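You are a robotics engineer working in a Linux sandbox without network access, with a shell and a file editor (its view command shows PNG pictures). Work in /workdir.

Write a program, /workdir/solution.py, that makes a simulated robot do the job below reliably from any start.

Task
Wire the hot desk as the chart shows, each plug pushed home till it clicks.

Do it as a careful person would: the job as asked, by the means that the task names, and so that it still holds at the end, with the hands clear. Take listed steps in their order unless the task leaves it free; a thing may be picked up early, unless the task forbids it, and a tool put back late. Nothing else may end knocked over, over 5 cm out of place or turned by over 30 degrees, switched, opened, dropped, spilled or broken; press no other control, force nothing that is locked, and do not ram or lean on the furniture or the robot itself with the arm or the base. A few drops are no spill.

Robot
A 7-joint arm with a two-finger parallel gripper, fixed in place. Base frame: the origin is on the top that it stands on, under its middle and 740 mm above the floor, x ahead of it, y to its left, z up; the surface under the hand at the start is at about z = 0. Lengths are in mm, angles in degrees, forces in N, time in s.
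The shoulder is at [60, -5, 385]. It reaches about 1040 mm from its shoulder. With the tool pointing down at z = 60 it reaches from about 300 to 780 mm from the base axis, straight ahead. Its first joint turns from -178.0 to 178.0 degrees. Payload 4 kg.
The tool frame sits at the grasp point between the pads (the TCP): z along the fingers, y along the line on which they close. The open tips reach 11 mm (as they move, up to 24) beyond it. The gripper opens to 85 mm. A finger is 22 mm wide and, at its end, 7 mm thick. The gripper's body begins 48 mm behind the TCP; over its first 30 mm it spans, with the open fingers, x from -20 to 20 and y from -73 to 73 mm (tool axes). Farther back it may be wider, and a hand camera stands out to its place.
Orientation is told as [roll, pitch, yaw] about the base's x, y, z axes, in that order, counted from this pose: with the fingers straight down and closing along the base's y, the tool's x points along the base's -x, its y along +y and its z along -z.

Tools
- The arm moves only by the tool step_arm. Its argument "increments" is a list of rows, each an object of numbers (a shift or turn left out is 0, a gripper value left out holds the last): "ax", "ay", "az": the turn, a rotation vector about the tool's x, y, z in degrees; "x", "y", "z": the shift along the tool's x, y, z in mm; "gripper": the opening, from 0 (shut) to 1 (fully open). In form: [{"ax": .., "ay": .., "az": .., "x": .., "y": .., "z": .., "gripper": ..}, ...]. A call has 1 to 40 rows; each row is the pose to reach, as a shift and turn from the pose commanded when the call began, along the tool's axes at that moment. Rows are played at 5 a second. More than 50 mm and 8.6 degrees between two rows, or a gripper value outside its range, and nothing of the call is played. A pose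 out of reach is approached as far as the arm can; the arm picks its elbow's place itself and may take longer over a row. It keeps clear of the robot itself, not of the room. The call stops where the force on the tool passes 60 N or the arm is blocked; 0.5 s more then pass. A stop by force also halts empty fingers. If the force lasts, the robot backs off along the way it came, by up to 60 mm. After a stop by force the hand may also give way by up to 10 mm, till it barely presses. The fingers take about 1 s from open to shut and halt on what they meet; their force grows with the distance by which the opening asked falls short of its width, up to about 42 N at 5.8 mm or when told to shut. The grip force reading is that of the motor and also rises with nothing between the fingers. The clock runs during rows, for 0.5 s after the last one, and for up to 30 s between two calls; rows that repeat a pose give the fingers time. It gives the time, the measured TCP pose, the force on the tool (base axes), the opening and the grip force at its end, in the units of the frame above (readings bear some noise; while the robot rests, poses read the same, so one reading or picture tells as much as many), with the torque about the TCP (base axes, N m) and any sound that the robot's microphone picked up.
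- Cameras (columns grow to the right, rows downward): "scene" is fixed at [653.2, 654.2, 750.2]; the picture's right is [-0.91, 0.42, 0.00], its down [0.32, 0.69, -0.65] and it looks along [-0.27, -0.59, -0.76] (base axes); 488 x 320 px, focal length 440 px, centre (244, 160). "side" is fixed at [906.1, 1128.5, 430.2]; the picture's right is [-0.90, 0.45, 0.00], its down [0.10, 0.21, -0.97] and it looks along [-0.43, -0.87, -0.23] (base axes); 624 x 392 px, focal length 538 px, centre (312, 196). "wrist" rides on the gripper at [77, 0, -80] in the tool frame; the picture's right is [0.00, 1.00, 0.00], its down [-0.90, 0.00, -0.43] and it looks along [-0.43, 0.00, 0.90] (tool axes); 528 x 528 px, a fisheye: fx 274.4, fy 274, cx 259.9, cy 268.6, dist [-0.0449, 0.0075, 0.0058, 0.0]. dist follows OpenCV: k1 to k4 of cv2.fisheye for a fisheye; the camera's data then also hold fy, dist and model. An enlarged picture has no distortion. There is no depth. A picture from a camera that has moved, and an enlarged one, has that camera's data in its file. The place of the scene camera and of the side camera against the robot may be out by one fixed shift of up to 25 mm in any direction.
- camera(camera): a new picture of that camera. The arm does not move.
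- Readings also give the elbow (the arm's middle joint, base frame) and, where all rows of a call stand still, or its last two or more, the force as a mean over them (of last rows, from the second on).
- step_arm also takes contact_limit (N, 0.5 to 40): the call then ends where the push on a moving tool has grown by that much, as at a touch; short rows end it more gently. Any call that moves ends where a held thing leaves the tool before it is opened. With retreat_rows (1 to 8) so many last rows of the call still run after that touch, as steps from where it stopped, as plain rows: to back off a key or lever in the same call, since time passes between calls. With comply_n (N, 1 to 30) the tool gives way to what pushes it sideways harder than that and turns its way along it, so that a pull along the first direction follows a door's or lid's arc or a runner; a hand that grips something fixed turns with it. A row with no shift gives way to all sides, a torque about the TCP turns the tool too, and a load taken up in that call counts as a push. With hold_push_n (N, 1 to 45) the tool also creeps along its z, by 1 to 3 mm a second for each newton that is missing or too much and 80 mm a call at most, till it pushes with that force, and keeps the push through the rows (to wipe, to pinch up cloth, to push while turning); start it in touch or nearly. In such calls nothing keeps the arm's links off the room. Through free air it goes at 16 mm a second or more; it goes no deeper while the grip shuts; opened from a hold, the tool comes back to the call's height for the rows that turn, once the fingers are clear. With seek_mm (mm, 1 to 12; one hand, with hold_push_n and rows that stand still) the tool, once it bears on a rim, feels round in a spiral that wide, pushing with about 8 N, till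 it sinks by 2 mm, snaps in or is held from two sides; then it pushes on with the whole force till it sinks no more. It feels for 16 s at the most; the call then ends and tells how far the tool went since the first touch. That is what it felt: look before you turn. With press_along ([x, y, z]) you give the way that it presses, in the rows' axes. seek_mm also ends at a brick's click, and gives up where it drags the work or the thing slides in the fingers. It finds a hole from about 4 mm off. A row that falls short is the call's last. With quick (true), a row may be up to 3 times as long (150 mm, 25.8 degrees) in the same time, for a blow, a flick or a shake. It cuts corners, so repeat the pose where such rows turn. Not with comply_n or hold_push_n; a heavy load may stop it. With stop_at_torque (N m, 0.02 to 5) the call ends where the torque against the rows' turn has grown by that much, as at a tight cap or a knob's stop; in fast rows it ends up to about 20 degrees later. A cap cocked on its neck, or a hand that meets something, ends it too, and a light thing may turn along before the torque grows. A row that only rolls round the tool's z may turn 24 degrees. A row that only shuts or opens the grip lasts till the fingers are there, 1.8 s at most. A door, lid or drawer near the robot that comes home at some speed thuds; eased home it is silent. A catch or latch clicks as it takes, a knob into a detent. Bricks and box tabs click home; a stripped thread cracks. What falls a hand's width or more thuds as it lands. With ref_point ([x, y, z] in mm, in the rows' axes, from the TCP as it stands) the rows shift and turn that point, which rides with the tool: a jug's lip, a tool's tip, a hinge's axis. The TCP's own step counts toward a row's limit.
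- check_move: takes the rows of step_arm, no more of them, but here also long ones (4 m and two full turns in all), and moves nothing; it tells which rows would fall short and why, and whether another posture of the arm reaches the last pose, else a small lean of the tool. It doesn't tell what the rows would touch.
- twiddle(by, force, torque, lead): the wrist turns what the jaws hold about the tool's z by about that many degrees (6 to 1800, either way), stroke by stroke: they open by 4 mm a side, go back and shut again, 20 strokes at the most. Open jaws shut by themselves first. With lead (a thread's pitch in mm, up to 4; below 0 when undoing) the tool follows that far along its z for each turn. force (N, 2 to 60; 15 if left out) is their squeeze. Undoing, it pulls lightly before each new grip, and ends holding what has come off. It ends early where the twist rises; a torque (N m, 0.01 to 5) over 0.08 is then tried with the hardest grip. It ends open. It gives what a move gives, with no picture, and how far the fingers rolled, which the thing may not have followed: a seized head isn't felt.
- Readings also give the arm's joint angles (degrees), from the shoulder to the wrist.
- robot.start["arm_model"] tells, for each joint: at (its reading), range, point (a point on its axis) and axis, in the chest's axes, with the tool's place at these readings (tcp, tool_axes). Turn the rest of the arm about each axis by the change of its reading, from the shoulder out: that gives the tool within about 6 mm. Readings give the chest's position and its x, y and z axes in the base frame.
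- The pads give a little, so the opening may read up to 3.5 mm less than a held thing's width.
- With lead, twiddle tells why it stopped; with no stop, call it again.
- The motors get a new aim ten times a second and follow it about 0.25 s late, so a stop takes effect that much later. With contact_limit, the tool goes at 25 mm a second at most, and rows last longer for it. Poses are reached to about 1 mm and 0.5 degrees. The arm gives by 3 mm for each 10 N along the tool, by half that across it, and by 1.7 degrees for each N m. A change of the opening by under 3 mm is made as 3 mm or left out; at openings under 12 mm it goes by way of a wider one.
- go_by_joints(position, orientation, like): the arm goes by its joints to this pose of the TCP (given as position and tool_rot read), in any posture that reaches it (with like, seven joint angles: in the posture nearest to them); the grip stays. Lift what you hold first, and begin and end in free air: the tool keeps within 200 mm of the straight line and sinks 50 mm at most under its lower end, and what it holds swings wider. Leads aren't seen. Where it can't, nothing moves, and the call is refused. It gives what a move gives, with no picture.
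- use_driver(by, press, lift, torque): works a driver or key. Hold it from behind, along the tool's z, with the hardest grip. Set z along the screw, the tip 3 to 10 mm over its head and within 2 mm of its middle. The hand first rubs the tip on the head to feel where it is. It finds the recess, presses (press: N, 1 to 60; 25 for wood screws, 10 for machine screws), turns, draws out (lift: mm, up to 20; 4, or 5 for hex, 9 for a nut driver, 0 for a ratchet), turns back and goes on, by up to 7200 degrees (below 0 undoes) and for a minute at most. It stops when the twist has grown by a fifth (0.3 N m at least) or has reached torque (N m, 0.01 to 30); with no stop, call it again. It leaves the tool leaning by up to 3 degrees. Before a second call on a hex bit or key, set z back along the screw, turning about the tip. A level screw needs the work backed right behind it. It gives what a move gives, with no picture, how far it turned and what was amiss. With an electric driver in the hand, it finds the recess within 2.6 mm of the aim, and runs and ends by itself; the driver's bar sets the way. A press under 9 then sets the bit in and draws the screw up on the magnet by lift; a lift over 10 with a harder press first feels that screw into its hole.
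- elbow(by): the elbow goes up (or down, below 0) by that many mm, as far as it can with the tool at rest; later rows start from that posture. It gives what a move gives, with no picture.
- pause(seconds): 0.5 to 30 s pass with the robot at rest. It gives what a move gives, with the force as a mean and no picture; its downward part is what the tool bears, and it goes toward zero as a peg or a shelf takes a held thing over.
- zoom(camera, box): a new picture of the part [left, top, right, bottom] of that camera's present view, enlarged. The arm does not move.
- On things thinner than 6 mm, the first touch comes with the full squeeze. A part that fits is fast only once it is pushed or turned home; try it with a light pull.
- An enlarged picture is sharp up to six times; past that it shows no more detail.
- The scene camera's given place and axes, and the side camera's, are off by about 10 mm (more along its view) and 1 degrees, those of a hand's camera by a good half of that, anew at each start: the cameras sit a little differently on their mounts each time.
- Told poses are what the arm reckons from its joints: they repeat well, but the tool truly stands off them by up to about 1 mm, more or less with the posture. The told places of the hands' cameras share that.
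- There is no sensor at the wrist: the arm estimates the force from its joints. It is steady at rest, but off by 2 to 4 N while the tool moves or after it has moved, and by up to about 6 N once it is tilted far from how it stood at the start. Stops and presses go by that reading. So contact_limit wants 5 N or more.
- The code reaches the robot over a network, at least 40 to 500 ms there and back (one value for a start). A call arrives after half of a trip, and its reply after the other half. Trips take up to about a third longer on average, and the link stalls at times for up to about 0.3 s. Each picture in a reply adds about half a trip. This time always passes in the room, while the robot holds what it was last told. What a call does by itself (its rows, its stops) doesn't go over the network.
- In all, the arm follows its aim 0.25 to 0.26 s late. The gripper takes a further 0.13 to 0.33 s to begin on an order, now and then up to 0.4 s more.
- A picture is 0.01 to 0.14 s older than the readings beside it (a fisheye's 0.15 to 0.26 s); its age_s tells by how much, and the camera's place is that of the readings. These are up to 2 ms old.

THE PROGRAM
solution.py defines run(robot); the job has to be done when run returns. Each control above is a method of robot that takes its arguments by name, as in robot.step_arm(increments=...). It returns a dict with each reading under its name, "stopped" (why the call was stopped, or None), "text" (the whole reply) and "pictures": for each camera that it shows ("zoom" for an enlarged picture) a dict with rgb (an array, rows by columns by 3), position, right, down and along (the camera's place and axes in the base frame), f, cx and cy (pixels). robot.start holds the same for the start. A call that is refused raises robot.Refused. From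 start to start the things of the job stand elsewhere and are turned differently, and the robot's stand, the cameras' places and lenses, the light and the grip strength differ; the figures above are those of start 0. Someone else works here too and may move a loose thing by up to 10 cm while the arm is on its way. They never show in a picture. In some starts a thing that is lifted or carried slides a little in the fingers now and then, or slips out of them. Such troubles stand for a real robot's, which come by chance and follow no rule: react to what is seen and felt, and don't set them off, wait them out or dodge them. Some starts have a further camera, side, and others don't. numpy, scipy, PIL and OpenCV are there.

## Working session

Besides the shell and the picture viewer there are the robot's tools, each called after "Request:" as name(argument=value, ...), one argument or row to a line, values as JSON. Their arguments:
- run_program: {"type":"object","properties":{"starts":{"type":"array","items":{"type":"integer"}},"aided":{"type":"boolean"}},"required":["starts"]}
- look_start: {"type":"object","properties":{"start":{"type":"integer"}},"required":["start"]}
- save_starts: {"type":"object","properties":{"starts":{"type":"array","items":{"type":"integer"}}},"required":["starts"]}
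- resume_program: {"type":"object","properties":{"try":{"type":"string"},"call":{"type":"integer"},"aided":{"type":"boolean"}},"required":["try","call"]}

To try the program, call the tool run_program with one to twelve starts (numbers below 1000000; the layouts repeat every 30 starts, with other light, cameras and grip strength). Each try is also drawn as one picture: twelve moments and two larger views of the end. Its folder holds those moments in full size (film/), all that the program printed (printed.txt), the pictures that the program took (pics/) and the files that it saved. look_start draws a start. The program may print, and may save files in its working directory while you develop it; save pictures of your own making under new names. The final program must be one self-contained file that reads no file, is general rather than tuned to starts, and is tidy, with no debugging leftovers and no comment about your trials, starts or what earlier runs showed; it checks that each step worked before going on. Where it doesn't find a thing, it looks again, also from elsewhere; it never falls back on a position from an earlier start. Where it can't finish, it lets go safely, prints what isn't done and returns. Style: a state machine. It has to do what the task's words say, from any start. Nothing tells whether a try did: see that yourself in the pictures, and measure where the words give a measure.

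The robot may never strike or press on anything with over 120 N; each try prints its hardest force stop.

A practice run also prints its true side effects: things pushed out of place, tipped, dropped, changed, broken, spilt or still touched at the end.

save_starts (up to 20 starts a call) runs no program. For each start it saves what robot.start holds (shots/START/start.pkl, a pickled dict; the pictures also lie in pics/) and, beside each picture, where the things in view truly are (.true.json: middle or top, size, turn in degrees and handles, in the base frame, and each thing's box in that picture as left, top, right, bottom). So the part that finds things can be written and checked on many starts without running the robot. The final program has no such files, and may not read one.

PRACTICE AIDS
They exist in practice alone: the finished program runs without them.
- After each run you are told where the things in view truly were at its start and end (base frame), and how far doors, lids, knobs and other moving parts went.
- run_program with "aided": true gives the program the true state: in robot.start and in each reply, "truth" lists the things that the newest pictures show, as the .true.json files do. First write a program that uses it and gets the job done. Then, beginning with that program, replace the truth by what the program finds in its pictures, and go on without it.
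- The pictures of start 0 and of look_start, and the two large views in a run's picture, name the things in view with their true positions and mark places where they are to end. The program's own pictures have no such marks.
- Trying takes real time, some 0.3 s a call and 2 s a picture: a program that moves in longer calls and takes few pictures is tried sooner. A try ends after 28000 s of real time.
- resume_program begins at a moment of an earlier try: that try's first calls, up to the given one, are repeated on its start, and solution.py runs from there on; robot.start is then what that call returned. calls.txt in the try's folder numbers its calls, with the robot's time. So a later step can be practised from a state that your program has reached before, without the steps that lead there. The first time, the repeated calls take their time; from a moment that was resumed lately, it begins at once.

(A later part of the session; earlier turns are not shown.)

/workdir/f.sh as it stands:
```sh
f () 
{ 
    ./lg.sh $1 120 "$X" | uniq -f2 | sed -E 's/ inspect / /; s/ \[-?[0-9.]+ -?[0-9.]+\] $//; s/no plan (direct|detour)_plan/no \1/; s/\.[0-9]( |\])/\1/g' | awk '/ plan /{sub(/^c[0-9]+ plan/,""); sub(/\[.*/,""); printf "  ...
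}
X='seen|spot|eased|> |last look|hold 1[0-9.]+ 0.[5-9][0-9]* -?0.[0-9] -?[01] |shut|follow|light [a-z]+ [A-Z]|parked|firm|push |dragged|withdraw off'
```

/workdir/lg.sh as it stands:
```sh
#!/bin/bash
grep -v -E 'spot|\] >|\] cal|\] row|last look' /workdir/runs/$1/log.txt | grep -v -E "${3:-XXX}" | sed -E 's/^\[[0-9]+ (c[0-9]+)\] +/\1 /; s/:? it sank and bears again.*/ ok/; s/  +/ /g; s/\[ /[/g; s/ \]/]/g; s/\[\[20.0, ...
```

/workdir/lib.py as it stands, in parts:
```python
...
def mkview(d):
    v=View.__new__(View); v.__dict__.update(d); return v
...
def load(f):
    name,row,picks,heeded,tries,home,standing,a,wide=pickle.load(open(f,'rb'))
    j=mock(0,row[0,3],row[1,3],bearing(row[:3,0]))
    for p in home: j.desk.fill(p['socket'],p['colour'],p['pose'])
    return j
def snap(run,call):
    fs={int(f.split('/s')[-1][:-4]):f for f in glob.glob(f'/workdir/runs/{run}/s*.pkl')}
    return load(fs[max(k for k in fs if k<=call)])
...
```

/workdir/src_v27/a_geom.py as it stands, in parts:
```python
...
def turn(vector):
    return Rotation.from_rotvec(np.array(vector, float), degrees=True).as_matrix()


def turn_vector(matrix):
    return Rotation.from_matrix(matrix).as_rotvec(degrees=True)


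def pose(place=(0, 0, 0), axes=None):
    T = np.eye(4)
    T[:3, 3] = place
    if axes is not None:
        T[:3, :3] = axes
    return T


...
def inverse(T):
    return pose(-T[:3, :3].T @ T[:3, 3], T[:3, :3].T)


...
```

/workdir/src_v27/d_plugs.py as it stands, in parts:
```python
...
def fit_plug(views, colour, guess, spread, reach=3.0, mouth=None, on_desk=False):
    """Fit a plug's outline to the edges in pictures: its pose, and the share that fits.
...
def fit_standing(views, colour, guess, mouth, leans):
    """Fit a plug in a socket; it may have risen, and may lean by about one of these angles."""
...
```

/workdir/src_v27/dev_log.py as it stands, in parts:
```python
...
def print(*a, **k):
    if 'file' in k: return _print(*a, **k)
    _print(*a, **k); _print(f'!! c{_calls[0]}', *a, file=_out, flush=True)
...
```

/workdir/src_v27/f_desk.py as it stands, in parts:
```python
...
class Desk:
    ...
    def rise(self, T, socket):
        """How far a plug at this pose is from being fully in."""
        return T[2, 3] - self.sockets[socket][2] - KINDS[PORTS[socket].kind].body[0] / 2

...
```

```bash
cd /workdir && cat src/d_plugs.py && cat src/c_sockets.py
```

```text
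# ------------------------------------------------------------------ finding the plugs
# A plug's frame sits in the middle of its body: x towards the tip, y across, z through it.

# The mix of red, green and blue that rises most from the surroundings to each colour.
CONTRAST = {"blue": (-1.0, 0.0, 1.0), "yellow": (1.0, 0.0, -1.2),
            "white": (0.33, 0.34, 0.33), "black": (-0.33, -0.34, -0.33)}
HEADINGS = np.arange(0, 360, 7.5)
SPAN = np.arange(-55.0, 55.1, 0.5)
BODY, NOSE, BOOT = range(3)


def likeness_maps(rgb, per_mm, valid):
    """For each colour of lead, how much each pixel of a plan view of the desk is like it."""
    shade = np.log(cv2.GaussianBlur(rgb, (0, 0), 0.5 * per_mm) + 5)
    shade = shade - np.median(shade[valid], axis=0)
    tint = shade[..., 0] - shade[..., 2]
    plain = valid & (np.abs(tint) < 0.25)
    grey = shade.mean(axis=2)
    step = max(1, round(3 * per_mm))
    ground = ndimage.median_filter(np.where(plain, grey, 0)[::step, ::step], 15, mode="reflect")
    grey = grey - cv2.resize(ground, grey.shape[::-1], interpolation=cv2.INTER_LINEAR)

    def ramp(value, low, high):
        return (np.clip((value - low) / (high - low), 0, 1) * valid).astype(np.float32)

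    colourless = 1 - ramp(np.abs(tint), 0.25, 0.5)
    return {"blue": ramp(-tint, 0.3, 0.8), "yellow": ramp(tint, 0.4, 1.0),
            "white": ramp(grey, 0.06, 0.24) * colourless,
            "black": ramp(-grey, 0.4, 0.8) * colourless}


@lru_cache(maxsize=None)
def plug_filters(kind):
    """For each heading, two filters (1 mm pixels): for a plug's body and for what is round it."""
    x, y = np.meshgrid(np.arange(-32, 33), np.arange(-32, 33))
    c, s = np.cos(np.radians(HEADINGS))[:, None], np.sin(np.radians(HEADINGS))[:, None]
    along, across = c * x.ravel() + s * y.ravel(), np.abs(c * y.ravel() - s * x.ravel())
    end, side = kind.body[0] / 2, kind.body[1] / 2

    def zone(back, front, inner, outer):
        depth = np.min([along - back, front - along, across - inner, outer - across], axis=0)
        weights = np.clip(0.5 + depth, 0, 1)
        return (weights / weights.sum(axis=1, keepdims=True)).astype(np.float32).T

    boot, ahead = zone(-end - 15, -end - 1, -1, 2), zone(end + 3, end + 15, -1, side)
    flanks = zone(-end, end, side + 2, side + 5) + zone(-end - 14, -end - 3, 6, side + 3)
    return zone(-end + 1, end - 1, -1, side - 0.7), 0.3 * (boot - flanks - ahead)


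def spot_plugs(likeness, kind):
    """Plug-shaped patches in a 1 mm likeness map: (score, column, row, heading), best first."""
    solid = (cv2.blur(likeness, (9, 9)) > 0.6) & (cv2.blur(likeness, (45, 45)) < 0.5)
    spots = 2 * np.argwhere(solid[::2, ::2])[:4000]
    patches = sliding_window_view(np.pad(likeness, 32), (65, 65))[tuple(spots.T)]
    body, around = (patches.reshape(len(spots), 65 * 65) @ bank for bank in plug_filters(kind))
    scores = 0.7 * body + around
    found = []
    for i in np.argsort(-scores.max(axis=1)):
        (y, x), k = spots[i], scores[i].argmax()
        if scores[i, k] > 0.6 and all(np.hypot(x - X, y - Y) > 18 for _, X, Y, _ in found):
            found.append((scores[i, k], x, y, HEADINGS[k]))
    return found


def spot_cord(likeness):
    """Straight stretches of cord in a 1 mm likeness map: (score, column, row, heading)."""
    x, y = np.meshgrid(np.arange(-20, 21), np.arange(-20, 21))
    headings, scores = HEADINGS[:len(HEADINGS) // 2], []
    for c, s, _ in map(level, headings):
        along, across = np.abs(c * x + s * y), np.abs(c * y - s * x)
        core, flanks = (along < 15) & (across < 1.6), (along < 15) & (np.abs(across - 9) < 4)
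        scores.append(cv2.filter2D(likeness, -1, core / core.sum() - 2 * flanks / flanks.sum()))
    best = np.max(scores, axis=0)
    peaks = np.argwhere((best == ndimage.maximum_filter(best, 21)) & (best > 0.5))
    return [(best[y, x], x, y, headings[np.argmax([score[y, x] for score in scores])])
            for y, x in peaks]


def clutter_round(maps, colour, column, row, heading):
    """How much of the room that the fingers need round a plug is taken by other leads."""
    width = kind_of(colour).body[1]
    spots = lattice(pose((column, row, 0), turn([0, 0, heading])),
                    np.arange(-14.0, 15), np.arange(-width / 2 - 12, width / 2 + 13))
    others = np.max([likeness for name, likeness in maps.items() if name != colour], axis=0)
    return ndimage.map_coordinates(others, [spots[..., 1], spots[..., 0]], order=1).mean()


def free_widths(maps, kind):
    """The free width left and right of a plug: up to any cord, and up to any thick thing.

    The maps cover SPAN by SPAN, in the plug's frame.  Black close beside it is its shadow.
    """
    step = SPAN[1] - SPAN[0]
    side = kind.body[1] / 2
    maps = {**maps, "black": maps["black"] * (np.abs(SPAN) > side + 5)[:, None]}

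    def opened(mm):
        disc = cv2.getStructuringElement(cv2.MORPH_ELLIPSE, (int(mm / step) | 1,) * 2)
        return np.max([cv2.morphologyEx(m, cv2.MORPH_OPEN, disc) for m in maps.values()], axis=0) > 0.6

    def widths(taken, back, front):
        beside = taken[:, (SPAN > back) & (SPAN < front)].any(axis=1)
        return [(sign * SPAN[beside & (sign * SPAN > side + 2)] - side).min(initial=20.0)
                for sign in (1, -1)]

    return widths(opened(2.5), -11, 4), widths(opened(8), -18, 9)


@lru_cache(maxsize=None)
def plug_parts(kind):
    """The body, the nose and the boot, each as balls (middles, radius) whose hull it is."""
    (length, width, thickness), r = kind.body, kind.rounding
    end = length / 2

    def block(xs, y, z):
        return np.array(list(product(xs, (-y, y), (-z, z))))

    def ring(x, radius):
        return [(x, *radius * level(angle)[:2]) for angle in range(0, 360, 15)]

    body = block((r - end, end - r), width / 2 - r, thickness / 2 - r), r
    tip, y, z = end + kind.nose[0], kind.nose[1] / 2, kind.nose[2] / 2
    if y == z:
        nose = np.array(ring(end, y) + ring(tip - kind.chamfer, y))
    else:
        inset = kind.chamfer / 2
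        nose = np.vstack([block((end, tip - kind.chamfer), y, z), block((tip,), y - inset, z - inset)])
    boot = np.array(ring(-end, BOOT_RADII[0]) + ring(-end - BOOT_LENGTH, BOOT_RADII[1]))
    return body, (nose, 0.0), (boot, 0.0)


def outline(view, T, kind):
    """Short stretches of a plug's outline: their middles, normals, radii and parts."""
    parts = plug_parts(kind)
    scale = view.focal[0] / np.linalg.norm(T[:3, 3] - view.eye)
    pixels = [view.pixels(place_in(T, points)).astype(np.float32) for points, _ in parts]
    hulls = [cv2.convexHull(uv, returnPoints=False)[:, 0] for uv in pixels]
    end = kind.body[0] / 2
    from_front = place_in(inverse(T), view.eye)[0] > end
    covers = {BODY: (NOSE, BOOT) if from_front else (BOOT,), NOSE: (BODY,), BOOT: (BODY,)}
    stretches = []

    def add(part, point, normal):
        radius = parts[part][1]
        spot = tuple(map(float, view.pixels(place_in(T, point)) + radius * scale * normal))
        if all(cv2.pointPolygonTest(pixels[k][hulls[k]], spot, True) < -(parts[k][1] + 0.9) * scale
               for k in covers[part]):
            stretches.append((*point, *normal, radius, part))

    for part, ((points, _), uv, hull) in enumerate(zip(parts, pixels, hulls)):
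        sides = uv[np.roll(hull, -1)] - uv[hull]
        normals = unit(sides)[:, ::-1] * [1, -1]
        for k, (a, b) in enumerate(zip(points[hull], points[np.roll(hull, -1)])):
            count = int(np.linalg.norm(sides[k]) / scale / 2.6)
            for t in (np.arange(count) + 0.5) / max(count, 1):
                if part == NOSE and from_front and a[0] == b[0] == end:
                    stretches.append((*a + t * (b - a), *-normals[k], 0.0, BODY))
                elif part != BOOT or a[0] != b[0]:
                    add(part, a + t * (b - a), normals[k])
            if part == BODY and normals[k] @ normals[k - 1] < 0.85:
                for t in (0.1, 0.5, 0.9):
                    add(part, a, unit(t * normals[k] + (1 - t) * normals[k - 1]))
    stretches = np.array(stretches)
    return stretches[:, :3], stretches[:, 3:5], stretches[:, 5], stretches[:, 6].astype(int)


def outline_pixels(view, T, points, normals, radii):
    """Where stretches of the outline show, and the picture's scale there in pixels per mm."""
    points = place_in(T, points)
    scale = view.focal[0] / ((points - view.eye) @ view.pose[:3, 2])
    return view.pixels(points) + (radii * scale)[:, None] * normals, scale


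def find_edges(view, contrast, middles, normals, scale, parts, reach):
    """The likeliest edge across each stretch: how far out it lies (mm), and how strong it is.

    With no contrast given, the plug may be lighter or darker than what is behind it.
    """
    step = 0.1
    out = np.arange(-reach - 0.8, reach + 0.85, step)
    aside = np.linspace(-0.8, 0.8, 7)
    tangents = normals[:, ::-1] * [1, -1]
    offsets = (out[None, :, None, None] * normals[:, None, None]
               + aside[None, None, :, None] * tangents[:, None, None])
    uv = (middles[:, None, None] + scale[:, None, None, None] * offsets - 0.5).astype(np.float32)
    uv = uv.reshape(len(middles), -1, 2)
    rgb = cv2.remap(view.rgb.astype(np.float32), uv[..., 0], uv[..., 1], cv2.INTER_LINEAR,
                    borderMode=cv2.BORDER_REPLICATE)
    rgb = rgb.reshape(len(middles), len(out), len(aside), 3).mean(axis=2)
    slope = -ndimage.gaussian_filter1d(rgb, 2.0, axis=1, order=1) / step
    either = np.abs(slope.mean(axis=2))
    slope = either if contrast is None else np.where(parts[:, None] == NOSE, either, slope @ contrast)
    peak = (slope >= np.roll(slope, 1, axis=1)) & (slope > np.roll(slope, -1, axis=1))
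    merit = slope * (peak & (np.abs(out) <= reach)) * np.exp(-0.7 * (out / reach) ** 2)
    index = np.clip(merit.argmax(axis=1), 1, len(out) - 2)
    a, b, c = (slope[np.arange(len(index)), index + k] for k in (-1, 0, 1))
    fine = np.clip(0.5 * (a - c) / np.minimum(a - 2 * b + c, -1e-6), -1, 1)
    strength = np.where(merit.max(axis=1) > 0, b, 0) / (rgb.mean(axis=(1, 2)) + 10)
    return out[index] + step * fine, np.clip((strength - 0.06) / 0.2, 0, 1)


def resting(T, kind):
    """A plug's pose, let down until it touches the desk."""
    lowest = min(place_in(T, points)[:, 2].min() - radius for points, radius in plug_parts(kind))
    return shifted(T, -lowest * UP)


def fit_plug(views, colour, guess, spread, reach=3.0, mouth=None, on_desk=False):
    """Fit a plug's outline to the edges in pictures: its pose, and the share that fits.

    The spread tells how far the guess may be out, along and about the plug's axes.  The
    pictures may be out by a percent in scale, and all but the last by a small shift.
    A plug in a socket turns about the socket's mouth, and what lies under that is hidden.
    """
    kind = kind_of(colour)
    floor = -np.inf if mouth is None else mouth[2]
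    pivot = pose((0 if mouth is None else place_in(inverse(guess), mouth)[0], 0, 0))
    prior = np.diag(1 / np.square([*spread, 1.0, *[0.3] * (2 * len(views) - 2)]))
    x = np.zeros(len(prior))
    contrast = None if guess[2, 3] > 20 and colour in ("white", "black") else CONTRAST[colour]

    def moved(x):
        T = guess @ pivot @ pose(x[:3], turn(x[3:6])) @ inverse(pivot)
        return resting(T, kind) if on_desk else T

    def shown(x, T, k, stretches):
        points, normals, radii = stretches
        middles, scale = outline_pixels(views[k], T, points * (1 + x[6] / 100), normals, radii)
        return middles + scale[:, None] * np.r_[x, 0, 0][7 + 2 * k:9 + 2 * k], scale

    def misses(x):
        T, result = moved(x), []
        for k, (stretches, found, _) in enumerate(edges):
            middles, scale = shown(x, T, k, stretches)
            result.append(((found - middles) * stretches[1]).sum(axis=1) / scale)
        return np.concatenate(result)

    for width in (reach, reach, reach / 2, 1.0, 0.7, 0.5):
        T, edges = moved(x), []
        for k, view in enumerate(views):
            stretches = outline(view, T, kind)
            above = place_in(T, stretches[0])[:, 2] > floor
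            points, normals, radii, parts = (values[above] for values in stretches)
            middles, scale = shown(x, T, k, (points, normals, radii))
            out, weight = find_edges(view, contrast, middles, normals, scale, parts, width)
            weight = weight * view.shows(place_in(T, points), 8) * np.where(parts == BOOT, 0.5, 1)
            edges.append(((points, normals, radii), middles + (out * scale)[:, None] * normals, weight))
        weights, blur = np.concatenate([edge[-1] for edge in edges]), width / 5
        for _ in range(4):
            miss = misses(x)
            slopes = np.array([(misses(x + d) - miss) / 0.05 for d in 0.05 * np.eye(len(x))]).T
            trust = weights / (1 + (miss / blur) ** 2) / blur ** 2
            x = x - np.linalg.solve(slopes.T * trust @ slopes + prior,
                                    slopes.T * trust @ miss + prior @ x)
    return moved(x), float(np.mean((np.abs(misses(x)) < 0.3) & (weights > 0.15)))


def best_fit(fits, tolerance):
    """The first of the fits that is about as good as the best."""
    best = max(share for _, share in fits)
    return next(fit for fit in fits if fit[1] >= best - tolerance)


def fit_lying(views, colour, guess):
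    """Fit a plug on or near the desk; it may be rolled, and its cord may tilt it or lift it."""
    kind, spread = kind_of(colour), (3, 3, 4, 15, 10, 5)
    guesses = [resting(guess @ pose((along, 0, 0), turn([roll, 0, 0])), kind)
               for roll in (0, 30, -30, 60, -60, 90) for along in (0, -7)]
    guesses += [shifted(guess @ pose(axes=turn([0, 25, 0])), up * UP) for up in (6, 14)]
    T, share = best_fit([fit_plug(views, colour, T, spread, 4.0) for T in guesses], 0.03)
    over_desk = T[2, 3] - resting(T, kind)[2, 3]
    rests = fit_plug(views, colour, T, spread, 3.0, on_desk=True)
    return rests if over_desk < 2 else best_fit([rests, (T, share)], 0.03)


def fit_standing(views, colour, guess, mouth, leans):
    """Fit a plug in a socket; it may have risen, and may lean by about one of these angles."""
    upright = frame(mouth, -UP, guess[:3, 2])
    height = np.linalg.norm(guess[:3, 3] - mouth)
    tilts = {(0, *tilt) for lean in leans for tilt in ((lean, 0), (0, lean))}
    guesses = [upright @ pose(axes=turn(tilt)) @ pose((-height - up, 0, 0))
               for tilt in sorted(tilts, key=np.linalg.norm) for up in (0, 3, 6)]
    spread = (3, 0.6, 0.4, 30 if PORTS[CHART[colour][0]].kind == "barrel" else 4, 3, 3)
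    return best_fit([fit_plug(views, colour, T, spread, 2.5, mouth) for T in guesses], 0.06)


def held_rolls(kind, hold, opening):
    """How a held plug may have rolled to keep the fingers so far apart: (angle, its spread)."""
    width, thickness = kind.body[1:]
    corner = bearing((width, thickness))
    slack = np.degrees(np.arccos(min(1, opening / np.hypot(width, thickness))))
    states = [(angle, 0.5) for angle, size in ((0, width), (90, thickness))
              if abs(opening - size) < 0.9]
    states += [(angle, 6) for angle in (corner - slack, corner + slack) if 5 < angle < 85]
    rolls = {(wrap(bearing(hold[1, 1:3]) - sign * angle - half).round(3), spread)
             for angle, spread in states for sign in (1, -1) for half in (0, 180)}
    rolls = sorted(rolls, key=lambda roll: abs(roll[0]))
    return [roll for roll in rolls if abs(roll[0]) < abs(rolls[0][0]) + 40]


def fit_held(view, colour, hold, opening):
    """How far a held plug has slid along and rolled about its axis, and the share that fits."""
    expected = view.hand @ hold
    fits = []
    for roll, spread in held_rolls(kind_of(colour), hold, opening) or [(0, 0.5)]:
        for slid in sorted(range(-18, 19, 3), key=abs):
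            guess = expected @ pose((slid, 0, 0), turn([roll, 0, 0]))
            T, share = fit_plug([view], colour, guess, (3, 0.6, 0.6, spread, 4, 3), 2.0)
            change = inverse(expected) @ T
            fits.append(((change[0, 3], bearing(change[1:3, 1])), share))
    (slid, roll), share = best_fit(fits, 0.12)
    return slid, roll, share


# ------------------------------------------------------------------ finding the sockets

def clear_of_hand(view, points):
    """Which points show in the part of the hand camera's field that the fingers leave free."""
    ray = unit((points - view.eye) @ view.hand[:3, :3])
    return view.shows(points) & (ray[..., 0] > -0.52 * np.hypot(ray[..., 0], ray[..., 2]))


def plate_likeness(rgb):
    """How much each pixel of a 2 mm plan view looks like a dark hole in a bright plate."""
    grey = np.log(rgb.min(axis=2) + 12)

    def ring(radius):
        angles = np.arange(12) * np.pi / 6
        return np.sort([ndimage.shift(grey, (radius * np.sin(a), radius * np.cos(a)), order=1,
                                      mode="nearest") for a in angles], axis=0)

    plate, device = ring(4.5), ring(9.0)
    return np.clip(np.minimum(plate[1] - grey, plate.mean(axis=0) - device[7]), 0, 0.3)


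def find_row(views):
    """The likeliest frame of the row of sockets in overview pictures, and its score (0 to 1)."""
    xs, ys = np.arange(100.0, 1050, 2), np.arange(-450.0, 750, 2)
    points = lattice(pose((0, 0, 35)), xs, ys)
    likeness = np.max([plate_likeness(view.colours(points)) * clear_of_hand(view, points)
                       for view in views], axis=0)
    likeness = cv2.GaussianBlur(ndimage.grey_dilation(likeness, size=3), (0, 0), 1.0)
    peaks = np.argwhere((likeness == ndimage.maximum_filter(likeness, 5)) & (likeness > 0.05))
    along = np.array([port.along for port in PORTS.values()]) / 2
    angles = np.radians(np.arange(0, 360, 0.5))[:, None]
    best = (0.0, None)
    for (y, x), anchor in product(peaks, along[[2, 5]]):
        X, Y = x + np.cos(angles) * (along - anchor), y + np.sin(angles) * (along - anchor)
        scores = ndimage.map_coordinates(likeness, [Y, X], order=1)[:, 1:].mean(axis=1) / 0.3
        i = scores.argmax()
        if scores[i] > best[0]:
            origin = (xs[0] + 2 * X[i, 0], ys[0] + 2 * Y[i, 0], 0)
            best = (scores[i], frame(origin, level(np.degrees(angles[i, 0])), UP))
    return best


def socket_pattern(name, per_mm):
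    """What a socket looks like from above: a dark hole in a bright plate."""
    kind = PORTS[name].kind
    half = np.array(PLATE) / 2 + 2
    x, y = np.meshgrid(*[np.arange(-round(h * per_mm), round(h * per_mm) + 1) / per_mm
                         for h in half])

    def inside(size):
        return np.minimum(size[0] / 2 - np.abs(x), size[1] / 2 - np.abs(y))

    hole = HOLES[kind][0] / 2 - np.hypot(x, y) if kind == "barrel" else inside(HOLES[kind])
    device = {"light": 0.92, "panel": 0.55}.get(name.split()[0], 0.15)
    shade = device + (1 - device) * np.clip(0.5 + inside(PLATE) / 0.5, 0, 1)
    return (shade - 0.9 * np.clip(0.5 + hole / 0.9, 0, 1)).astype(np.float32)


def find_socket(view, name, near, search):
    """Where a socket's middle shows in the plane of the pose near, or None."""
    per_mm = 4
    pattern = socket_pattern(name, per_mm)
    reach = int(search * per_mm)
    xs, ys = [np.arange(-(n // 2) - reach, n // 2 + reach + 1) / per_mm for n in pattern.shape[::-1]]
    points = lattice(near, xs, ys)
    grey = view.colours(points).mean(axis=2)
    match = cv2.matchTemplate(grey, pattern, cv2.TM_CCOEFF_NORMED)
    y, x = np.unravel_index(match.argmax(), match.shape)
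    patch = points[y:y + pattern.shape[0]:6, x:x + pattern.shape[1]:6]
    on_border = not (0 < x < 2 * reach and 0 < y < 2 * reach)
    if match[y, x] < 0.85 or on_border or not clear_of_hand(view, patch).all():
        return None
    fine = [0.5 * (a - c) / (a - 2 * b + c)
            for a, b, c in (match[y, x - 1:x + 2], match[y - 1:y + 2, x])]
    return place_in(near, [(x + fine[0] - reach) / per_mm, (y + fine[1] - reach) / per_mm, 0])


def camera_drift(hands, eyes):
    """The fixed shift by which the camera's told places stand off the hand's readings."""
    terms = np.vstack([np.hstack([T[:3, :3], np.eye(3)]) for T in hands])
    small = np.diag([0, 0, 0, 1, 1, 1]) * len(hands) / 100
    return np.linalg.solve(terms.T @ terms + small, terms.T @ (eyes - hands[:, :3, 3]).ravel())[3:]


def adjust(sightings, row):
    """Fit the camera's drift and mount and the row's frame to sightings of the sockets.

    A sighting is (socket's name, number of the look, hand's pose, camera's told place, told
    direction).  At each look the hand may stand a little off its readings.
    Also returns by how much the rays miss the sockets.
    """
    names, looks, hands, eyes, rays = (np.array(column) for column in zip(*sightings))
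    looks = np.unique(looks, return_inverse=True)[1]
    axes = hands[:, :3, :3]
    drift = camera_drift(hands, eyes)
    eyes = np.einsum("nji,nj->ni", axes, eyes - drift - hands[:, :3, 3])
    rays = np.einsum("nji,nj->ni", axes, rays)
    sockets = [(PORTS[name].along, 0, PORTS[name].height) for name in names]
    spread = np.r_[5, 5, 5, 0.4, 0.4, 0.4, 100, 100, 0.4, 10,
                   np.tile([0.5, 0.5, 0.5, 0.03, 0.03, 0.03], looks.max() + 1)]

    def unpack(x):
        R = turn(x[3:6])
        error = pose(x[:3] + eyes.mean(axis=0) - R @ eyes.mean(axis=0), R)
        return error, row @ pose(x[6:9], turn([0, 0, x[9]]))

    def misses(x):
        error, fitted = unpack(x)
        off = x[10:].reshape(-1, 6)[looks]
        seen = np.einsum("nji,nj->ni", turn(off[:, 3:]) @ axes,
                         place_in(fitted, sockets) - hands[:, :3, 3] - off[:, :3])
        return np.cross(seen - place_in(error, eyes), rays @ error[:3, :3].T)

    def residuals(x):
        return np.r_[np.arcsinh(misses(x).ravel() / 0.3) * 2, x / spread]

    x = least_squares(residuals, np.zeros(len(spread))).x
    return (drift, *unpack(x), np.linalg.norm(misses(x), axis=1))


def sight_sockets(view, row, look, search):
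    """The sightings of all the sockets that show in a picture."""
    sightings = []
    for name, port in PORTS.items():
        near = row @ pose((port.along, 0, port.height))
        place = find_socket(view, name, near, search) if view.shows(near[:3, 3]) else None
        if place is not None:
            ray = view.told[:3, :3] @ view.pose[:3, :3].T @ unit(place - view.eye)
            sightings.append((name, look, view.hand, view.told[:3, 3], ray))
    return sightings
```

```bash
cd /workdir && . ./f.sh; f 044_start271 | tail -40; grep -E "seen" runs/044_start271/log.txt; cat lib.py | head -60
```

```text
c611 hold 9 0 -1 0 
c637 no direct white [182 -50.] 45
c647 white 0 [181 -49 9] 44 -> (None, False) 
c667 hold 9 0 1 0 
c701 white 0 [183 -142 9] -7 [14 -48] [[20.0, 14], [20.0, 20]] -> ('dock USB', True) 
c717 hold 9 0 0 0 
c731 hold 9 0 -2 -1 
c735 seek 1.8
c740 hold 9 0 1 0 
c744 seek 1 [-2 1] ok
c749 hold 9 0 3 0 
c753 seek 5 [-1 1] ok
c754 back 5 [-1 0]
c778 no direct yellow [628 -48.] 7
c790 yellow 0 [629 -47 5] 8 -> (None, False) 
c805 opening 0.0
!! c805 take: the fingers did not close on the yellow plug alone
c831 drag touch yellow 16 [-1 0 0]
c861 yellow 0 [234 -119 5] -171 -> HOIST 
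c901 yellow 0 [167 -111 8] 175 -> ('panel SPARE', False) 
c939 yellow panel SPARE 1 [399 0 58] -88 -> (None, False) 
c970 no direct yellow [660 -110.] -30
c980 yellow 0 [382 -105 6] -39 -> ('panel SPARE', False) 
c1027 yellow panel SPARE 0 [400 0 66] 157
!! c1027 inspect: the yellow plug does not show clearly
c1044 astray yellow
c1054 yellow 0 [668 -118 6] 5 -> HOIST 
c1084 no direct yellow [444 -128.] -98
c1097 yellow 0 [97 -106 8] -136 -> ('panel SPARE', False) 
!! c1132 insert: something is in the way above panel SPARE
c1149 no direct yellow [482 -152.] -135
c1162 yellow 0 [192 -100 8] -125 -> ('panel PHONE', False) 
c1217 yellow panel PHONE 1 [351 -0 57] 177 -> ('phone LINE', True) 
c1256 no direct yellow [506 -184.] 150
c1266 yellow 0 [504 -183 6] 149 -> (None, False) 
c1307 yellow 0 [243 -125 7] 140 -> ('panel PHONE', True) 
c1334 hold 12 0 2 0 
c1363 blue 0 [12 -129 5] 169 -> ('dock DATA', True) 
c1415 blue 0 [370 -179 5] -57 -> ('panel DATA', True) 
!! c1465 All plugs are home.[47 c364]   seen dock POWER 0 0.87 -0.2
[47 c365]   seen panel POWER None 0.91 -0.6
[74 c554]   seen dock POWER 0 1.0 -1.0
[74 c555]   seen panel POWER None 0.88 0.1
[217 c1453]   seen light USB 0 0.97 -0.0
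[217 c1454]   seen dock POWER None 0.94 -0.1
[217 c1455]   seen dock DATA None 0.93 0.1
[218 c1456]   seen dock USB None 0.63 -0.0
[218 c1459]   seen panel POWER 0 1.0 -0.9
[218 c1460]   seen panel DATA None 0.95 -1.1
[218 c1461]   seen panel PHONE None 0.95 -0.4
[218 c1464]   seen phone LINE 0 0.97 -1.2
import glob,pickle,sys,json,time
src=''.join(open(f).read() for f in sorted(glob.glob('/workdir/src/[a-z]_*.py')))
exec(compile(src,'ALL','exec'))
from PIL import Image
np.set_printoptions(precision=2,suppress=True,linewidth=200)
def mkview(d):
    v=View.__new__(View); v.__dict__.update(d); return v
def draw(view,T,colour,size=None):
    im=np.clip(view.rgb*(110/np.median(view.rgb)),0,255).astype(np.uint8); im=cv2.resize(im,None,fx=2,fy=2,interpolation=cv2.INTER_CUBIC)
    p,n,r,parts=outline(view,T,kind_of(colour)); m,s=outline_pixels(view,T,p,n,r)
    out,w=find_edges(view,None if T[2,3]>20 and colour in ('white','black') else CONTRAST[colour],m,n,s,parts,0.5)
    for a,b,c,o,ww in zip(m,n,s,out,w):
        t=b[::-1]*[1,-1]*c*0.6
        cv2.line(im,tuple(np.round((2*(a-t)-.5)*16).astype(int)),tuple(np.round((2*(a+t)-.5)*16).astype(int)),(0,255,0) if abs(o)<.3 and ww>.15 else (255,0,0),1,cv2.LINE_AA,4)
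    c=2*view.pixels(T[:3,3]+T[:3,0]*2); h=int(min(2*s.mean()*30,520))
    c=np.clip(c,h,im.shape[0]-h).astype(int)
    return cv2.resize(im[c[1]-h:c[1]+h,c[0]-h:c[0]+h],(size or 400,)*2,interpolation=cv2.INTER_AREA)
def sheet(ims,cols,out):
    h=max(i.shape[0] for i in ims); w=max(i.shape[1] for i in ims)
    W=np.zeros((h*((len(ims)+cols-1)//cols),w*cols,3),np.uint8)
    for k,i in enumerate(ims): W[k//cols*h:k//cols*h+i.shape[0],k%cols*w:k%cols*w+i.shape[1]]=i
    Image.fromarray(W).save(out)
def log(*a): print(*a)
def dump(*a): pass
class FakeRobot:
    class Refused(Exception): pass
    def __init__(s,st): s.start=pickle.load(open(f'/workdir/shots/{st}/start.pkl','rb'))
def mock(st,x,y,b):
    j=Job(FakeRobot(st)); j.row=frame((x,y,0),level(b),UP); j.room.furnish(j.row); j.desk=Desk(j.room,j.row)
    j.desk.maps={c:np.zeros((len(DESK_ACROSS),len(DESK_ALONG)),np.float32) for c in CHART}
    return j
def why(room,T,opening,desk=False):
    balls=hand_balls(opening); P=place_in(T,balls[:,:3]); out=[]
    for n,(A,m,h) in room.boxes.items():
        b=np.abs((P-m)@A)-h; d=np.linalg.norm(np.maximum(b,0),axis=1)+np.minimum(b.max(axis=1),0)-balls[:,3]
        out.append((round(d.min(),1),n,balls[d.argmin()].round().tolist()))
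    return min(out)
def truth_plugs(st):
    T={}
    for f in glob.glob(f'/workdir/shots/{st}/pics/*.true.json'):
        for t in json.load(open(f))['things']:
            if 'plug' in t['name']: T[tuple(t['centre'])]=t
    return [Plug(t['name'].split()[0],frame(t['centre'],level(t['yaw']+90),UP)) for t in T.values()]
def load(f):
    name,row,picks,heeded,tries,home,standing,a,wide=pickle.load(open(f,'rb'))
    j=mock(0,row[0,3],row[1,3],bearing(row[:3,0]))
    for p in home: j.desk.fill(p['socket'],p['colour'],p['pose'])
    return j
def snap(run,call):
    fs={int(f.split('/s')[-1][:-4]):f for f in glob.glob(f'/workdir/runs/{run}/s*.pkl')}
    return load(fs[max(k for k in fs if k<=call)])
def lay(j,c,x,y,h,roll=0):
    return Plug(c,resting(j.row@pose((x,y,6),turn([0,0,h])@turn([roll,0,0])),kind_of(c)))
def diag(d,p,step=2):
    import collections
    gr=d.grasps(p,False); print(' grasps',[round(float(np.degrees(np.arccos(-g.tool[2,2])))) for g,_ in gr])
    for goal in d.goals(p)[:1]:
      for grasp,way_in in gr[::step]:
        hold=held_pose(p.pose,grasp.tool); lead_in=way_in+chain([grasp.tool,p.lifted(grasp.tool)])
        opening=np.abs(hold[1,:3])@p.kind.body+RELEASE; to_tool=inverse(hold); room=d.room
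```

```bash
cd /workdir && awk '/c701\]/,/c778\]/' runs/044_start271/log.txt | grep -v spot | cut -c1-200; ls runs/044_start271 | grep -v pkl
```

```text
[93 c701]   inspect white  0.96 [ 183.38 -142.74    9.98] -7 [ 14.39 -48.54] [[20.0, 14.5], [20.0, 20.0]]
[94 c701]   plan ('dock USB', True) [ 0.89  0.01 -0.45]
[94 c701] > take
[94 c708]   last look 0.91 [-0.28 -0.02 -0.04] [0.12 0.02 0.  ]
[94 c714]   shut 48 9.9
[94 c717]   hold 9.9 0.6 0.9 0 
[94 c717] > carry
[94 c728] > insert
[95 c731]   hold 9.9 0.69 -2.7 -1 
[95 c733]   light dock USB -1.8 [-0.01 -0.23]
[95 c734]   firm -1.7
[95 c735]   seek 1.8 [-1.61  0.22] 
[95 c736]   firm 1.9
[96 c740]   hold 9.9 0.67 1.0 0 
[96 c742]   light dock USB -3.1 [0.13 2.87]
[96 c743]   firm -3.2
[96 c744]   seek 1.5 [-2.01  1.63]  it sank and bears again, or is held from two sides; the commanded pose is now the measured one
[96 c745]   firm 1.9
[96 c749]   hold 9.9 0.75 3.5 0 
[96 c751]   light dock USB 1.8 [ 0.1  -1.91]
[96 c752]   firm 1.9
[96 c753]   seek 5.0 [-1.87  1.52]  it sank and bears again, or is held from two sides; the commanded pose is now the measured one
[96 c754]   back 5.2 [-1.86  0.86]
[96 c754] > push_home
[96 c756]   push dock USB 22 0 9.6 ['snap'] [-1.52  0.83]
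[96 c759] > release
[96 c759]   eased [-4.23 -8.75  6.3 ] 9.6
[96 c760]   eased, open [-0.82 -1.11  1.18] 9.5
[96 c762] > survey
calls.txt
film
film.png
log.txt
pics
printed.txt
solution.py
```

```bash
cd /workdir && cat dn.py show.py; python3 show.py 4 380 $(python3 dn.py 044_start271 701 708 717 731 740 749 1456); nproc
```

```text
import sys,re,glob
# dn.py RUN call... : dump files of the log lines with these call numbers
r='runs/'+sys.argv[1]; fs=sorted(glob.glob(r+'/d[0-9]*.pkl')); n=0; out=[]
for line in open(r+'/log.txt'):
    m=re.search(r'c(\d+)\]   (inspect|last look|hold|seen|shut) ',line)
    if m:
        k=2 if m[2]=='shut' else 1
        if m[1] in sys.argv[2:]: out+=fs[n:n+k]
        n+=k
print(*out)
from lib import *
ims=[]
for f in sys.argv[3:]:
    tag,vs,c,poses=pickle.load(open(f,'rb'))
    for d in vs:
        im=draw(mkview(d),poses[0],c,int(sys.argv[2])); cv2.putText(im,f[-26:-4],(2,12),0,.45,(255,0,0)); ims.append(im)
sheet(ims,int(sys.argv[1]),'v/c.png')
2
```

View /workdir/v/c.png

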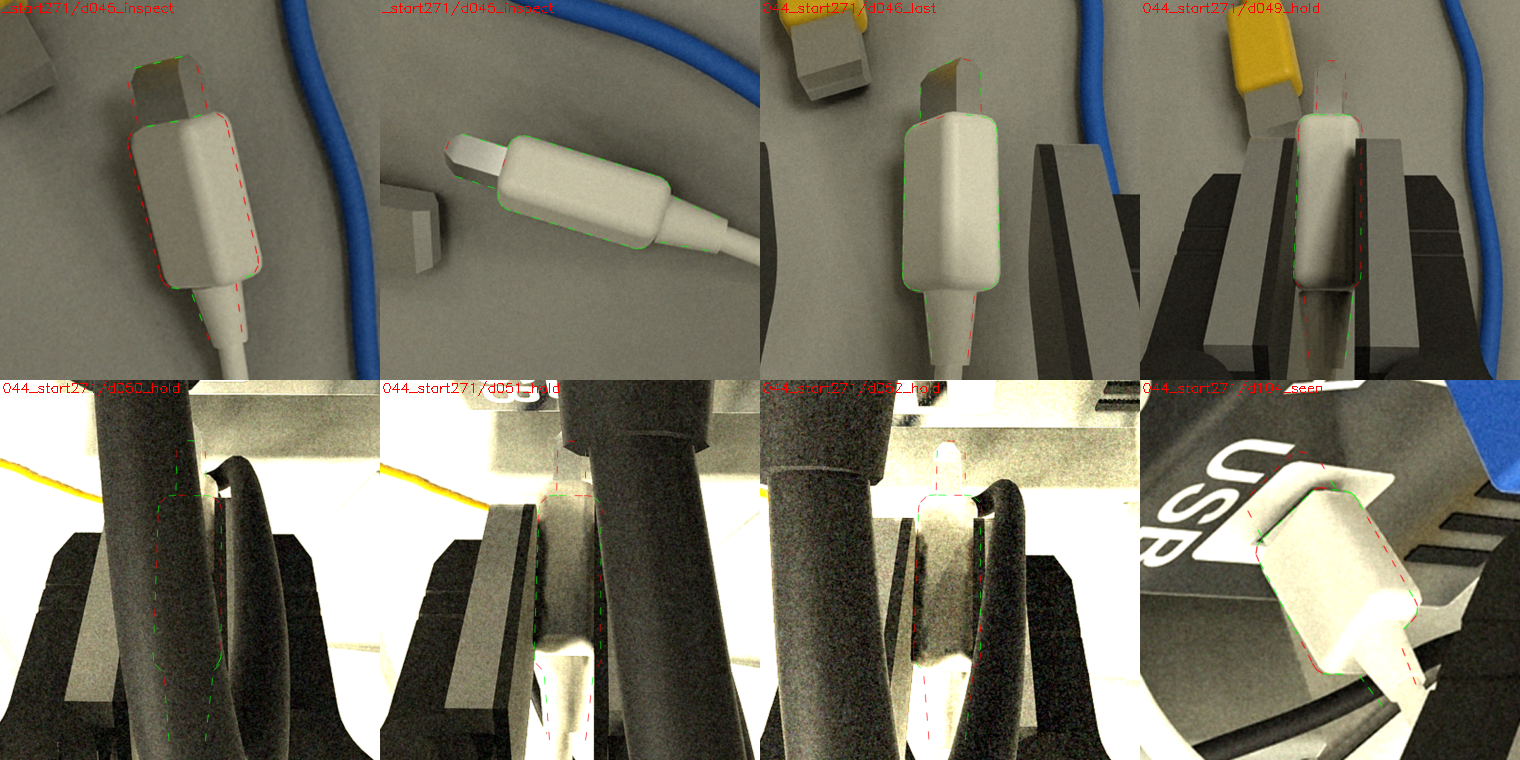

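```bash
cd /workdir && cat > t40.py <<'E'
from lib import *
import re
def pitches(f, opening=None):
    tag,vs,c,poses=pickle.load(open(f,'rb')); v=mkview(vs[0]); T0=poses[0]
    close=v.hand[:3,1]
    ax=T0[:3,:3].T@close
    out=[]
    for p in (0,-7,7,-14,14):
        best=None
        for sl in (0,-2,2):
            g=T0@pose((sl,0,0),turn(p*ax))
            k=int(np.argmax(np.abs(ax)))
            sp=[3,0.6,0.6,0.5,4,3]
            if k==2: sp=[3,0.6,0.6,0.5,3,4]
            T,s=fit_plug([v],c,g,sp,2.0)
            ch=inverse(T0)@T
            r=(round(s,2),round(float(turn_vector(ch[:3,:3])@ax),1),round(float(ch[0,3]),1))
            if best is None or r>best: best=r
        out.append(best)
    return c,out
if __name__=='__main__':
    for f in sys.argv[1:]: print(f[5:],*pitches(f))
E
python3 t40.py runs/044_start271/d*_hold.pkl
```

```text
044_start271/d003_hold.pkl black [(0.74, -0.7, -0.0), (0.79, -0.5, -0.1), (0.76, 6.9, -0.1), (0.91, -7.4, -0.5), (0.68, 10.2, -0.4)]
044_start271/d004_hold.pkl black [(0.8, -1.5, -0.0), (0.84, -5.1, -0.4), (0.61, 6.1, -0.3), (0.85, -11.1, -0.6), (0.66, 11.0, -0.3)]
044_start271/d007_hold.pkl black [(0.73, 0.1, -0.0), (0.74, -6.6, -0.0), (0.69, 6.3, 0.4), (0.82, -11.5, 0.1), (0.68, 12.7, 0.5)]
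044_start271/d008_hold.pkl black [(0.81, -5.7, 0.0), (0.84, -6.8, 0.1), (0.85, 3.9, 0.3), (0.87, -13.4, 0.2), (0.89, 17.5, 0.1)]
044_start271/d012_hold.pkl white [(0.69, 0.0, -0.0), (0.69, -1.1, -0.0), (0.73, 1.7, -0.1), (0.65, -2.0, -0.2), (0.72, 3.4, -0.3)]
044_start271/d013_hold.pkl white [(0.94, -6.2, -0.0), (0.89, -6.5, -0.0), (0.88, 2.9, -0.1), (0.89, -6.9, -0.0), (0.92, 4.5, -0.4)]
044_start271/d016_hold.pkl white [(0.69, -0.2, -3.4), (0.68, -2.5, 0.2), (0.64, 1.6, 0.2), (0.7, -11.7, -3.4), (0.59, 11.5, 1.1)]
044_start271/d017_hold.pkl white [(0.78, 1.0, 0.0), (0.75, -7.1, -0.1), (0.81, 7.2, 0.4), (0.84, -11.1, 0.0), (0.82, 8.9, 0.0)]
044_start271/d028_hold.pkl white [(0.42, -0.6, 0.0), (0.38, -8.1, -0.2), (0.43, 7.2, -2.6), (0.43, -14.0, 0.1), (0.46, 12.9, 0.8)]
044_start271/d029_hold.pkl white [(0.68, 0.2, 0.3), (0.62, -5.9, 0.5), (0.71, 9.8, 0.4), (0.65, -11.4, 0.5), (0.83, 13.9, 0.7)]
044_start271/d038_hold.pkl white [(0.64, 1.4, 0.0), (0.63, -5.9, -0.2), (0.64, 3.5, 0.1), (0.59, -11.8, -0.2), (0.64, 12.6, 0.8)]
044_start271/d039_hold.pkl white [(0.73, -2.1, -0.0), (0.69, -6.6, -0.0), (0.79, 6.9, 0.5), (0.65, -12.6, -0.1), (0.8, 16.4, 1.6)]
044_start271/d044_hold.pkl white [(0.74, -2.7, -0.2), (0.73, -3.5, -0.3), (0.76, 1.0, 0.3), (0.66, -13.9, -1.0), (0.6, 13.9, -1.8)]
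044_start271/d049_hold.pkl white [(0.61, -0.6, 0.2), (0.57, -6.8, -0.2), (0.66, 2.1, 0.4), (0.54, -15.5, -0.4), (0.5, 11.2, 1.0)]
044_start271/d050_hold.pkl white [(0.69, 2.1, 1.4), (0.71, -5.5, 2.8), (0.68, 7.7, 0.5), (0.7, -13.7, 2.6), (0.74, 15.5, -2.0)]
044_start271/d051_hold.pkl white [(0.72, -2.6, 0.0), (0.73, -8.2, -0.4), (0.76, 2.7, 2.4), (0.73, -17.4, -0.5), (0.78, 18.4, 0.0)]
044_start271/d052_hold.pkl white [(0.75, -1.3, -0.0), (0.78, -5.5, -0.1), (0.79, 2.6, 0.3), (0.67, -11.7, -0.3), (0.74, 11.9, 1.1)]
044_start271/d059_hold.pkl yellow [(0.75, -3.3, 0.0), (0.73, -3.5, -0.0), (0.75, -3.1, -0.0), (0.71, -8.3, 0.1), (0.75, -2.9, -0.1)]
044_start271/d060_hold.pkl yellow [(0.77, 2.6, -0.2), (0.77, -4.5, 0.0), (0.77, 5.1, -0.2), (0.78, -4.6, -0.0), (0.75, 6.7, -0.2)]
044_start271/d063_hold.pkl yellow [(0.77, -3.7, -0.1), (0.77, -3.8, -0.0), (0.77, -3.6, -0.1), (0.77, -4.0, 0.1), (0.7, 6.6, 0.2)]
044_start271/d066_hold.pkl yellow [(0.65, -4.2, -0.0), (0.69, -9.8, -0.3), (0.55, 6.4, 0.6), (0.72, -11.7, -0.2), (0.55, 6.9, 0.6)]
044_start271/d067_hold.pkl yellow [(0.79, 2.0, 0.0), (0.78, -5.8, -0.5), (0.74, 5.2, 0.2), (0.76, -8.4, -0.6), (0.74, 5.8, 0.3)]
044_start271/d075_hold.pkl yellow [(0.53, 0.2, -0.0), (0.67, -9.0, -0.6), (0.53, 0.5, 0.0), (0.67, -12.3, -0.8), (0.49, 7.1, 0.9)]
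044_start271/d080_hold.pkl yellow [(0.77, -0.5, 0.0), (0.74, -0.8, 0.0), (0.63, 4.3, 0.4), (0.73, -7.6, -0.6), (0.62, 2.6, 0.2)]
044_start271/d081_hold.pkl yellow [(0.72, 5.6, 0.5), (0.67, 1.8, 0.1), (0.72, 5.8, 0.6), (0.58, -4.5, -0.4), (0.65, 17.4, 0.3)]
044_start271/d084_hold.pkl yellow [(0.79, 4.3, -0.0), (0.8, -0.1, 0.2), (0.81, 4.7, -0.0), (0.73, -8.2, 0.3), (0.81, 5.3, 0.1)]
044_start271/d085_hold.pkl yellow [(0.8, 0.1, 0.0), (0.8, -0.0, -0.0), (0.82, 0.2, 0.1), (0.74, -10.8, 0.4), (0.8, 0.5, -0.1)]
044_start271/d088_hold.pkl yellow [(0.76, 1.4, 0.0), (0.76, 1.3, -0.0), (0.78, 1.6, 0.0), (0.71, -1.9, -0.1), (0.76, 1.8, -0.1)]
044_start271/d091_hold.pkl yellow [(0.68, -2.9, -0.0), (0.67, -6.3, 0.1), (0.69, 9.1, 0.6), (0.57, -10.8, 0.1), (0.49, 18.9, 1.5)]
044_start271/d092_hold.pkl yellow [(0.79, 1.6, -0.0), (0.79, 1.5, -0.0), (0.72, 1.9, -0.1), (0.67, -8.7, 0.4), (0.75, 6.0, 0.5)]
044_start271/d095_hold.pkl blue [(0.88, -2.4, -0.0), (0.88, -2.6, 0.0), (0.88, -2.2, -0.1), (0.88, -2.7, -0.0), (0.88, -2.0, -0.1)]
044_start271/d096_hold.pkl blue [(0.83, -5.0, 0.0), (0.83, -5.2, 0.1), (0.75, 3.3, -0.2), (0.83, -5.3, 0.0), (0.72, 11.3, 0.2)]
044_start271/d099_hold.pkl blue [(0.78, -7.8, 0.0), (0.79, -8.0, 0.1), (0.78, -7.7, -0.0), (0.81, -8.2, 0.1), (0.74, -2.3, -0.2)]
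044_start271/d100_hold.pkl blue [(0.84, -1.9, -0.0), (0.84, -2.1, 0.0), (0.84, -1.7, -0.0), (0.84, -2.2, -0.1), (0.84, -1.5, -0.1)]
```

```bash
cd /workdir && cat > t41.py <<'E'
from lib import *
import re
for r in sorted(glob.glob('runs/044_start*')+glob.glob('runs/039_start24*')):
    j=snap(r[5:],10**6); d=j.desk; out=[]
    for f in sorted(glob.glob(r+'/d*_seen.pkl')):
        tag,vs,c,poses=pickle.load(open(f,'rb')); v=mkview(vs[0]); T0=poses[0]
        s=min(d.sockets,key=lambda s:np.linalg.norm(d.sockets[s][:2]-T0[:2,3]))
        g=d.home[s].pose if s in d.home else T0
        t=time.time()
        T,sh=fit_standing([v],c,g,d.sockets[s],(0,9,-9))
        tilt=np.degrees(np.arccos(-T[2,0]))
        out.append(f"{s[0]}{s.split()[1][:2]} {sh:.2f} {tilt:.0f} {d.rise(T,s):.1f}"+(' <<<'+f[-13:-9] if tilt>5 or sh<.7 or d.rise(T,s)>1.2 else ''))
    print(r[5:],' | '.join(o for o in out if '<<<' in o), len(out), round(time.time()-t,1),flush=True)
E
python3 t41.py
```

```text
039_start240 lUS 0.80 5 0.3 <<<d043 | pPH 0.96 6 0.4 <<<d049 | pLI 1.00 2 1.8 <<<d050 9 0.6
039_start241 lUS 0.86 6 2.8 <<<d071 | lUS 0.97 6 2.8 <<<d072 | lUS 0.74 6 1.3 <<<d073 | dPO 0.97 9 -0.7 <<<d074 | dDA 0.43 1 0.2 <<<d075 | pPH 0.89 4 2.3 <<<d080 | dUS 1.00 5 1.1 <<<d088 | pDA 0.20 1 0.3 <<<d091 | pPH 1.00 3 1.3 <<<d093 | dPO 0.76 4 2.3 <<<d103 | pPH 0.98 4 1.9 <<<d109 32 0.7
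039_start242 pPO 0.97 6 -1.4 <<<d043 8 0.6
039_start243 lUS 0.91 5 0.6 <<<d053 | pPH 0.89 6 0.6 <<<d059 8 0.6
039_start244 pPO 0.97 7 -1.5 <<<d057 8 0.7
039_start245 pPO 0.17 3 1.9 <<<d087 | pPO 0.25 10 0.8 <<<d088 | pPH 0.87 8 1.1 <<<d090 | dDA 0.98 5 1.5 <<<d124 22 0.6
039_start247 dDA 0.22 1 0.0 <<<d045 9 0.6
039_start249  8 0.4
044_start260  8 0.7
044_start263 dPO 0.93 6 1.2 <<<d052 | dUS 0.90 4 1.4 <<<d054 | pDA 0.97 4 1.6 <<<d056 8 0.6
044_start268  8 0.7
044_start271 pPO 0.91 7 1.2 <<<d021 | pPO 0.91 7 1.1 <<<d033 | dUS 0.97 15 2.9 <<<d104 12 0.7
044_start275 pPO 0.93 6 4.0 <<<d020 | pPO 1.00 4 2.7 <<<d021 | pPO 1.00 4 3.1 <<<d022 | pPO 1.00 4 2.8 <<<d023 | pLI 0.97 1 1.4 <<<d027 | pPO 0.93 5 0.6 <<<d063 | pPH 1.00 7 1.2 <<<d065 | pPH 1.00 6 0.4 <<<d066 16 0.7
044_start276 dPO 1.00 9 -1.7 <<<d061 | dUS 0.86 11 1.8 <<<d063 10 0.7
044_start281 lUS 0.94 1 1.5 <<<d049 | lUS 0.92 3 1.4 <<<d051 | dPO 0.87 3 1.2 <<<d052 | lUS 0.90 0 1.6 <<<d072 | lUS 0.94 1 2.9 <<<d073 | lUS 0.82 1 3.2 <<<d074 | lUS 0.97 0 3.3 <<<d075 | dPO 0.90 3 4.0 <<<d076 | dPO 1.00 1 3.3 <<<d077 | dPO 0.94 1 2.4 <<<d078 | dPO 0.94 0 2.4 <<<d079 | dDA 1.00 1 3.1 <<<d080 | dDA 0.97 0 2.3 <<<d081 | dDA 0.97 1 2.0 <<<d082 | dDA 0.93 1 2.9 <<<d083 | dUS 0.94 2 3.3 <<<d084 | dUS 0.94 1 2.5 <<<d085 | dUS 0.97 0 2.3 <<<d086 | dUS 0.87 1 3.0 <<<d087 | pPO 1.00 8 5.2 <<<d088 | pPO 1.00 2 2.5 <<<d089 | pPO 1.00 1 2.5 <<<d090 | pPO 0.91 1 2.7 <<<d091 | pDA 0.97 2 3.2 <<<d092 | pDA 1.00 0 1.3 <<<d093 | pDA 1.00 1 1.7 <<<d094 | pDA 0.95 1 2.9 <<<d095 | pPH 0.97 2 3.4 <<<d096 | pPH 1.00 2 2.1 <<<d097 | pPH 1.00 1 1.8 <<<d098 | pPH 1.00 3 3.5 <<<d099 | pLI 0.89 1 2.0 <<<d100 | pLI 0.92 2 1.7 <<<d101 | lUS 0.94 0 1.5 <<<d118 | dDA 0.44 2 1.1 <<<d121 60 0.6
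044_start282 pPH 0.93 5 0.7 <<<d059 8 0.7
044_start286  8 0.7
044_start297  8 0.7
044_start312 pPO 0.89 2 1.2 <<<d068 | pDA 0.82 3 1.6 <<<d069 | pPH 0.87 6 1.4 <<<d070 8 0.6
044_start342 pLI 0.88 6 1.1 <<<d024 | dUS 0.85 7 1.8 <<<d120 9 0.6
```

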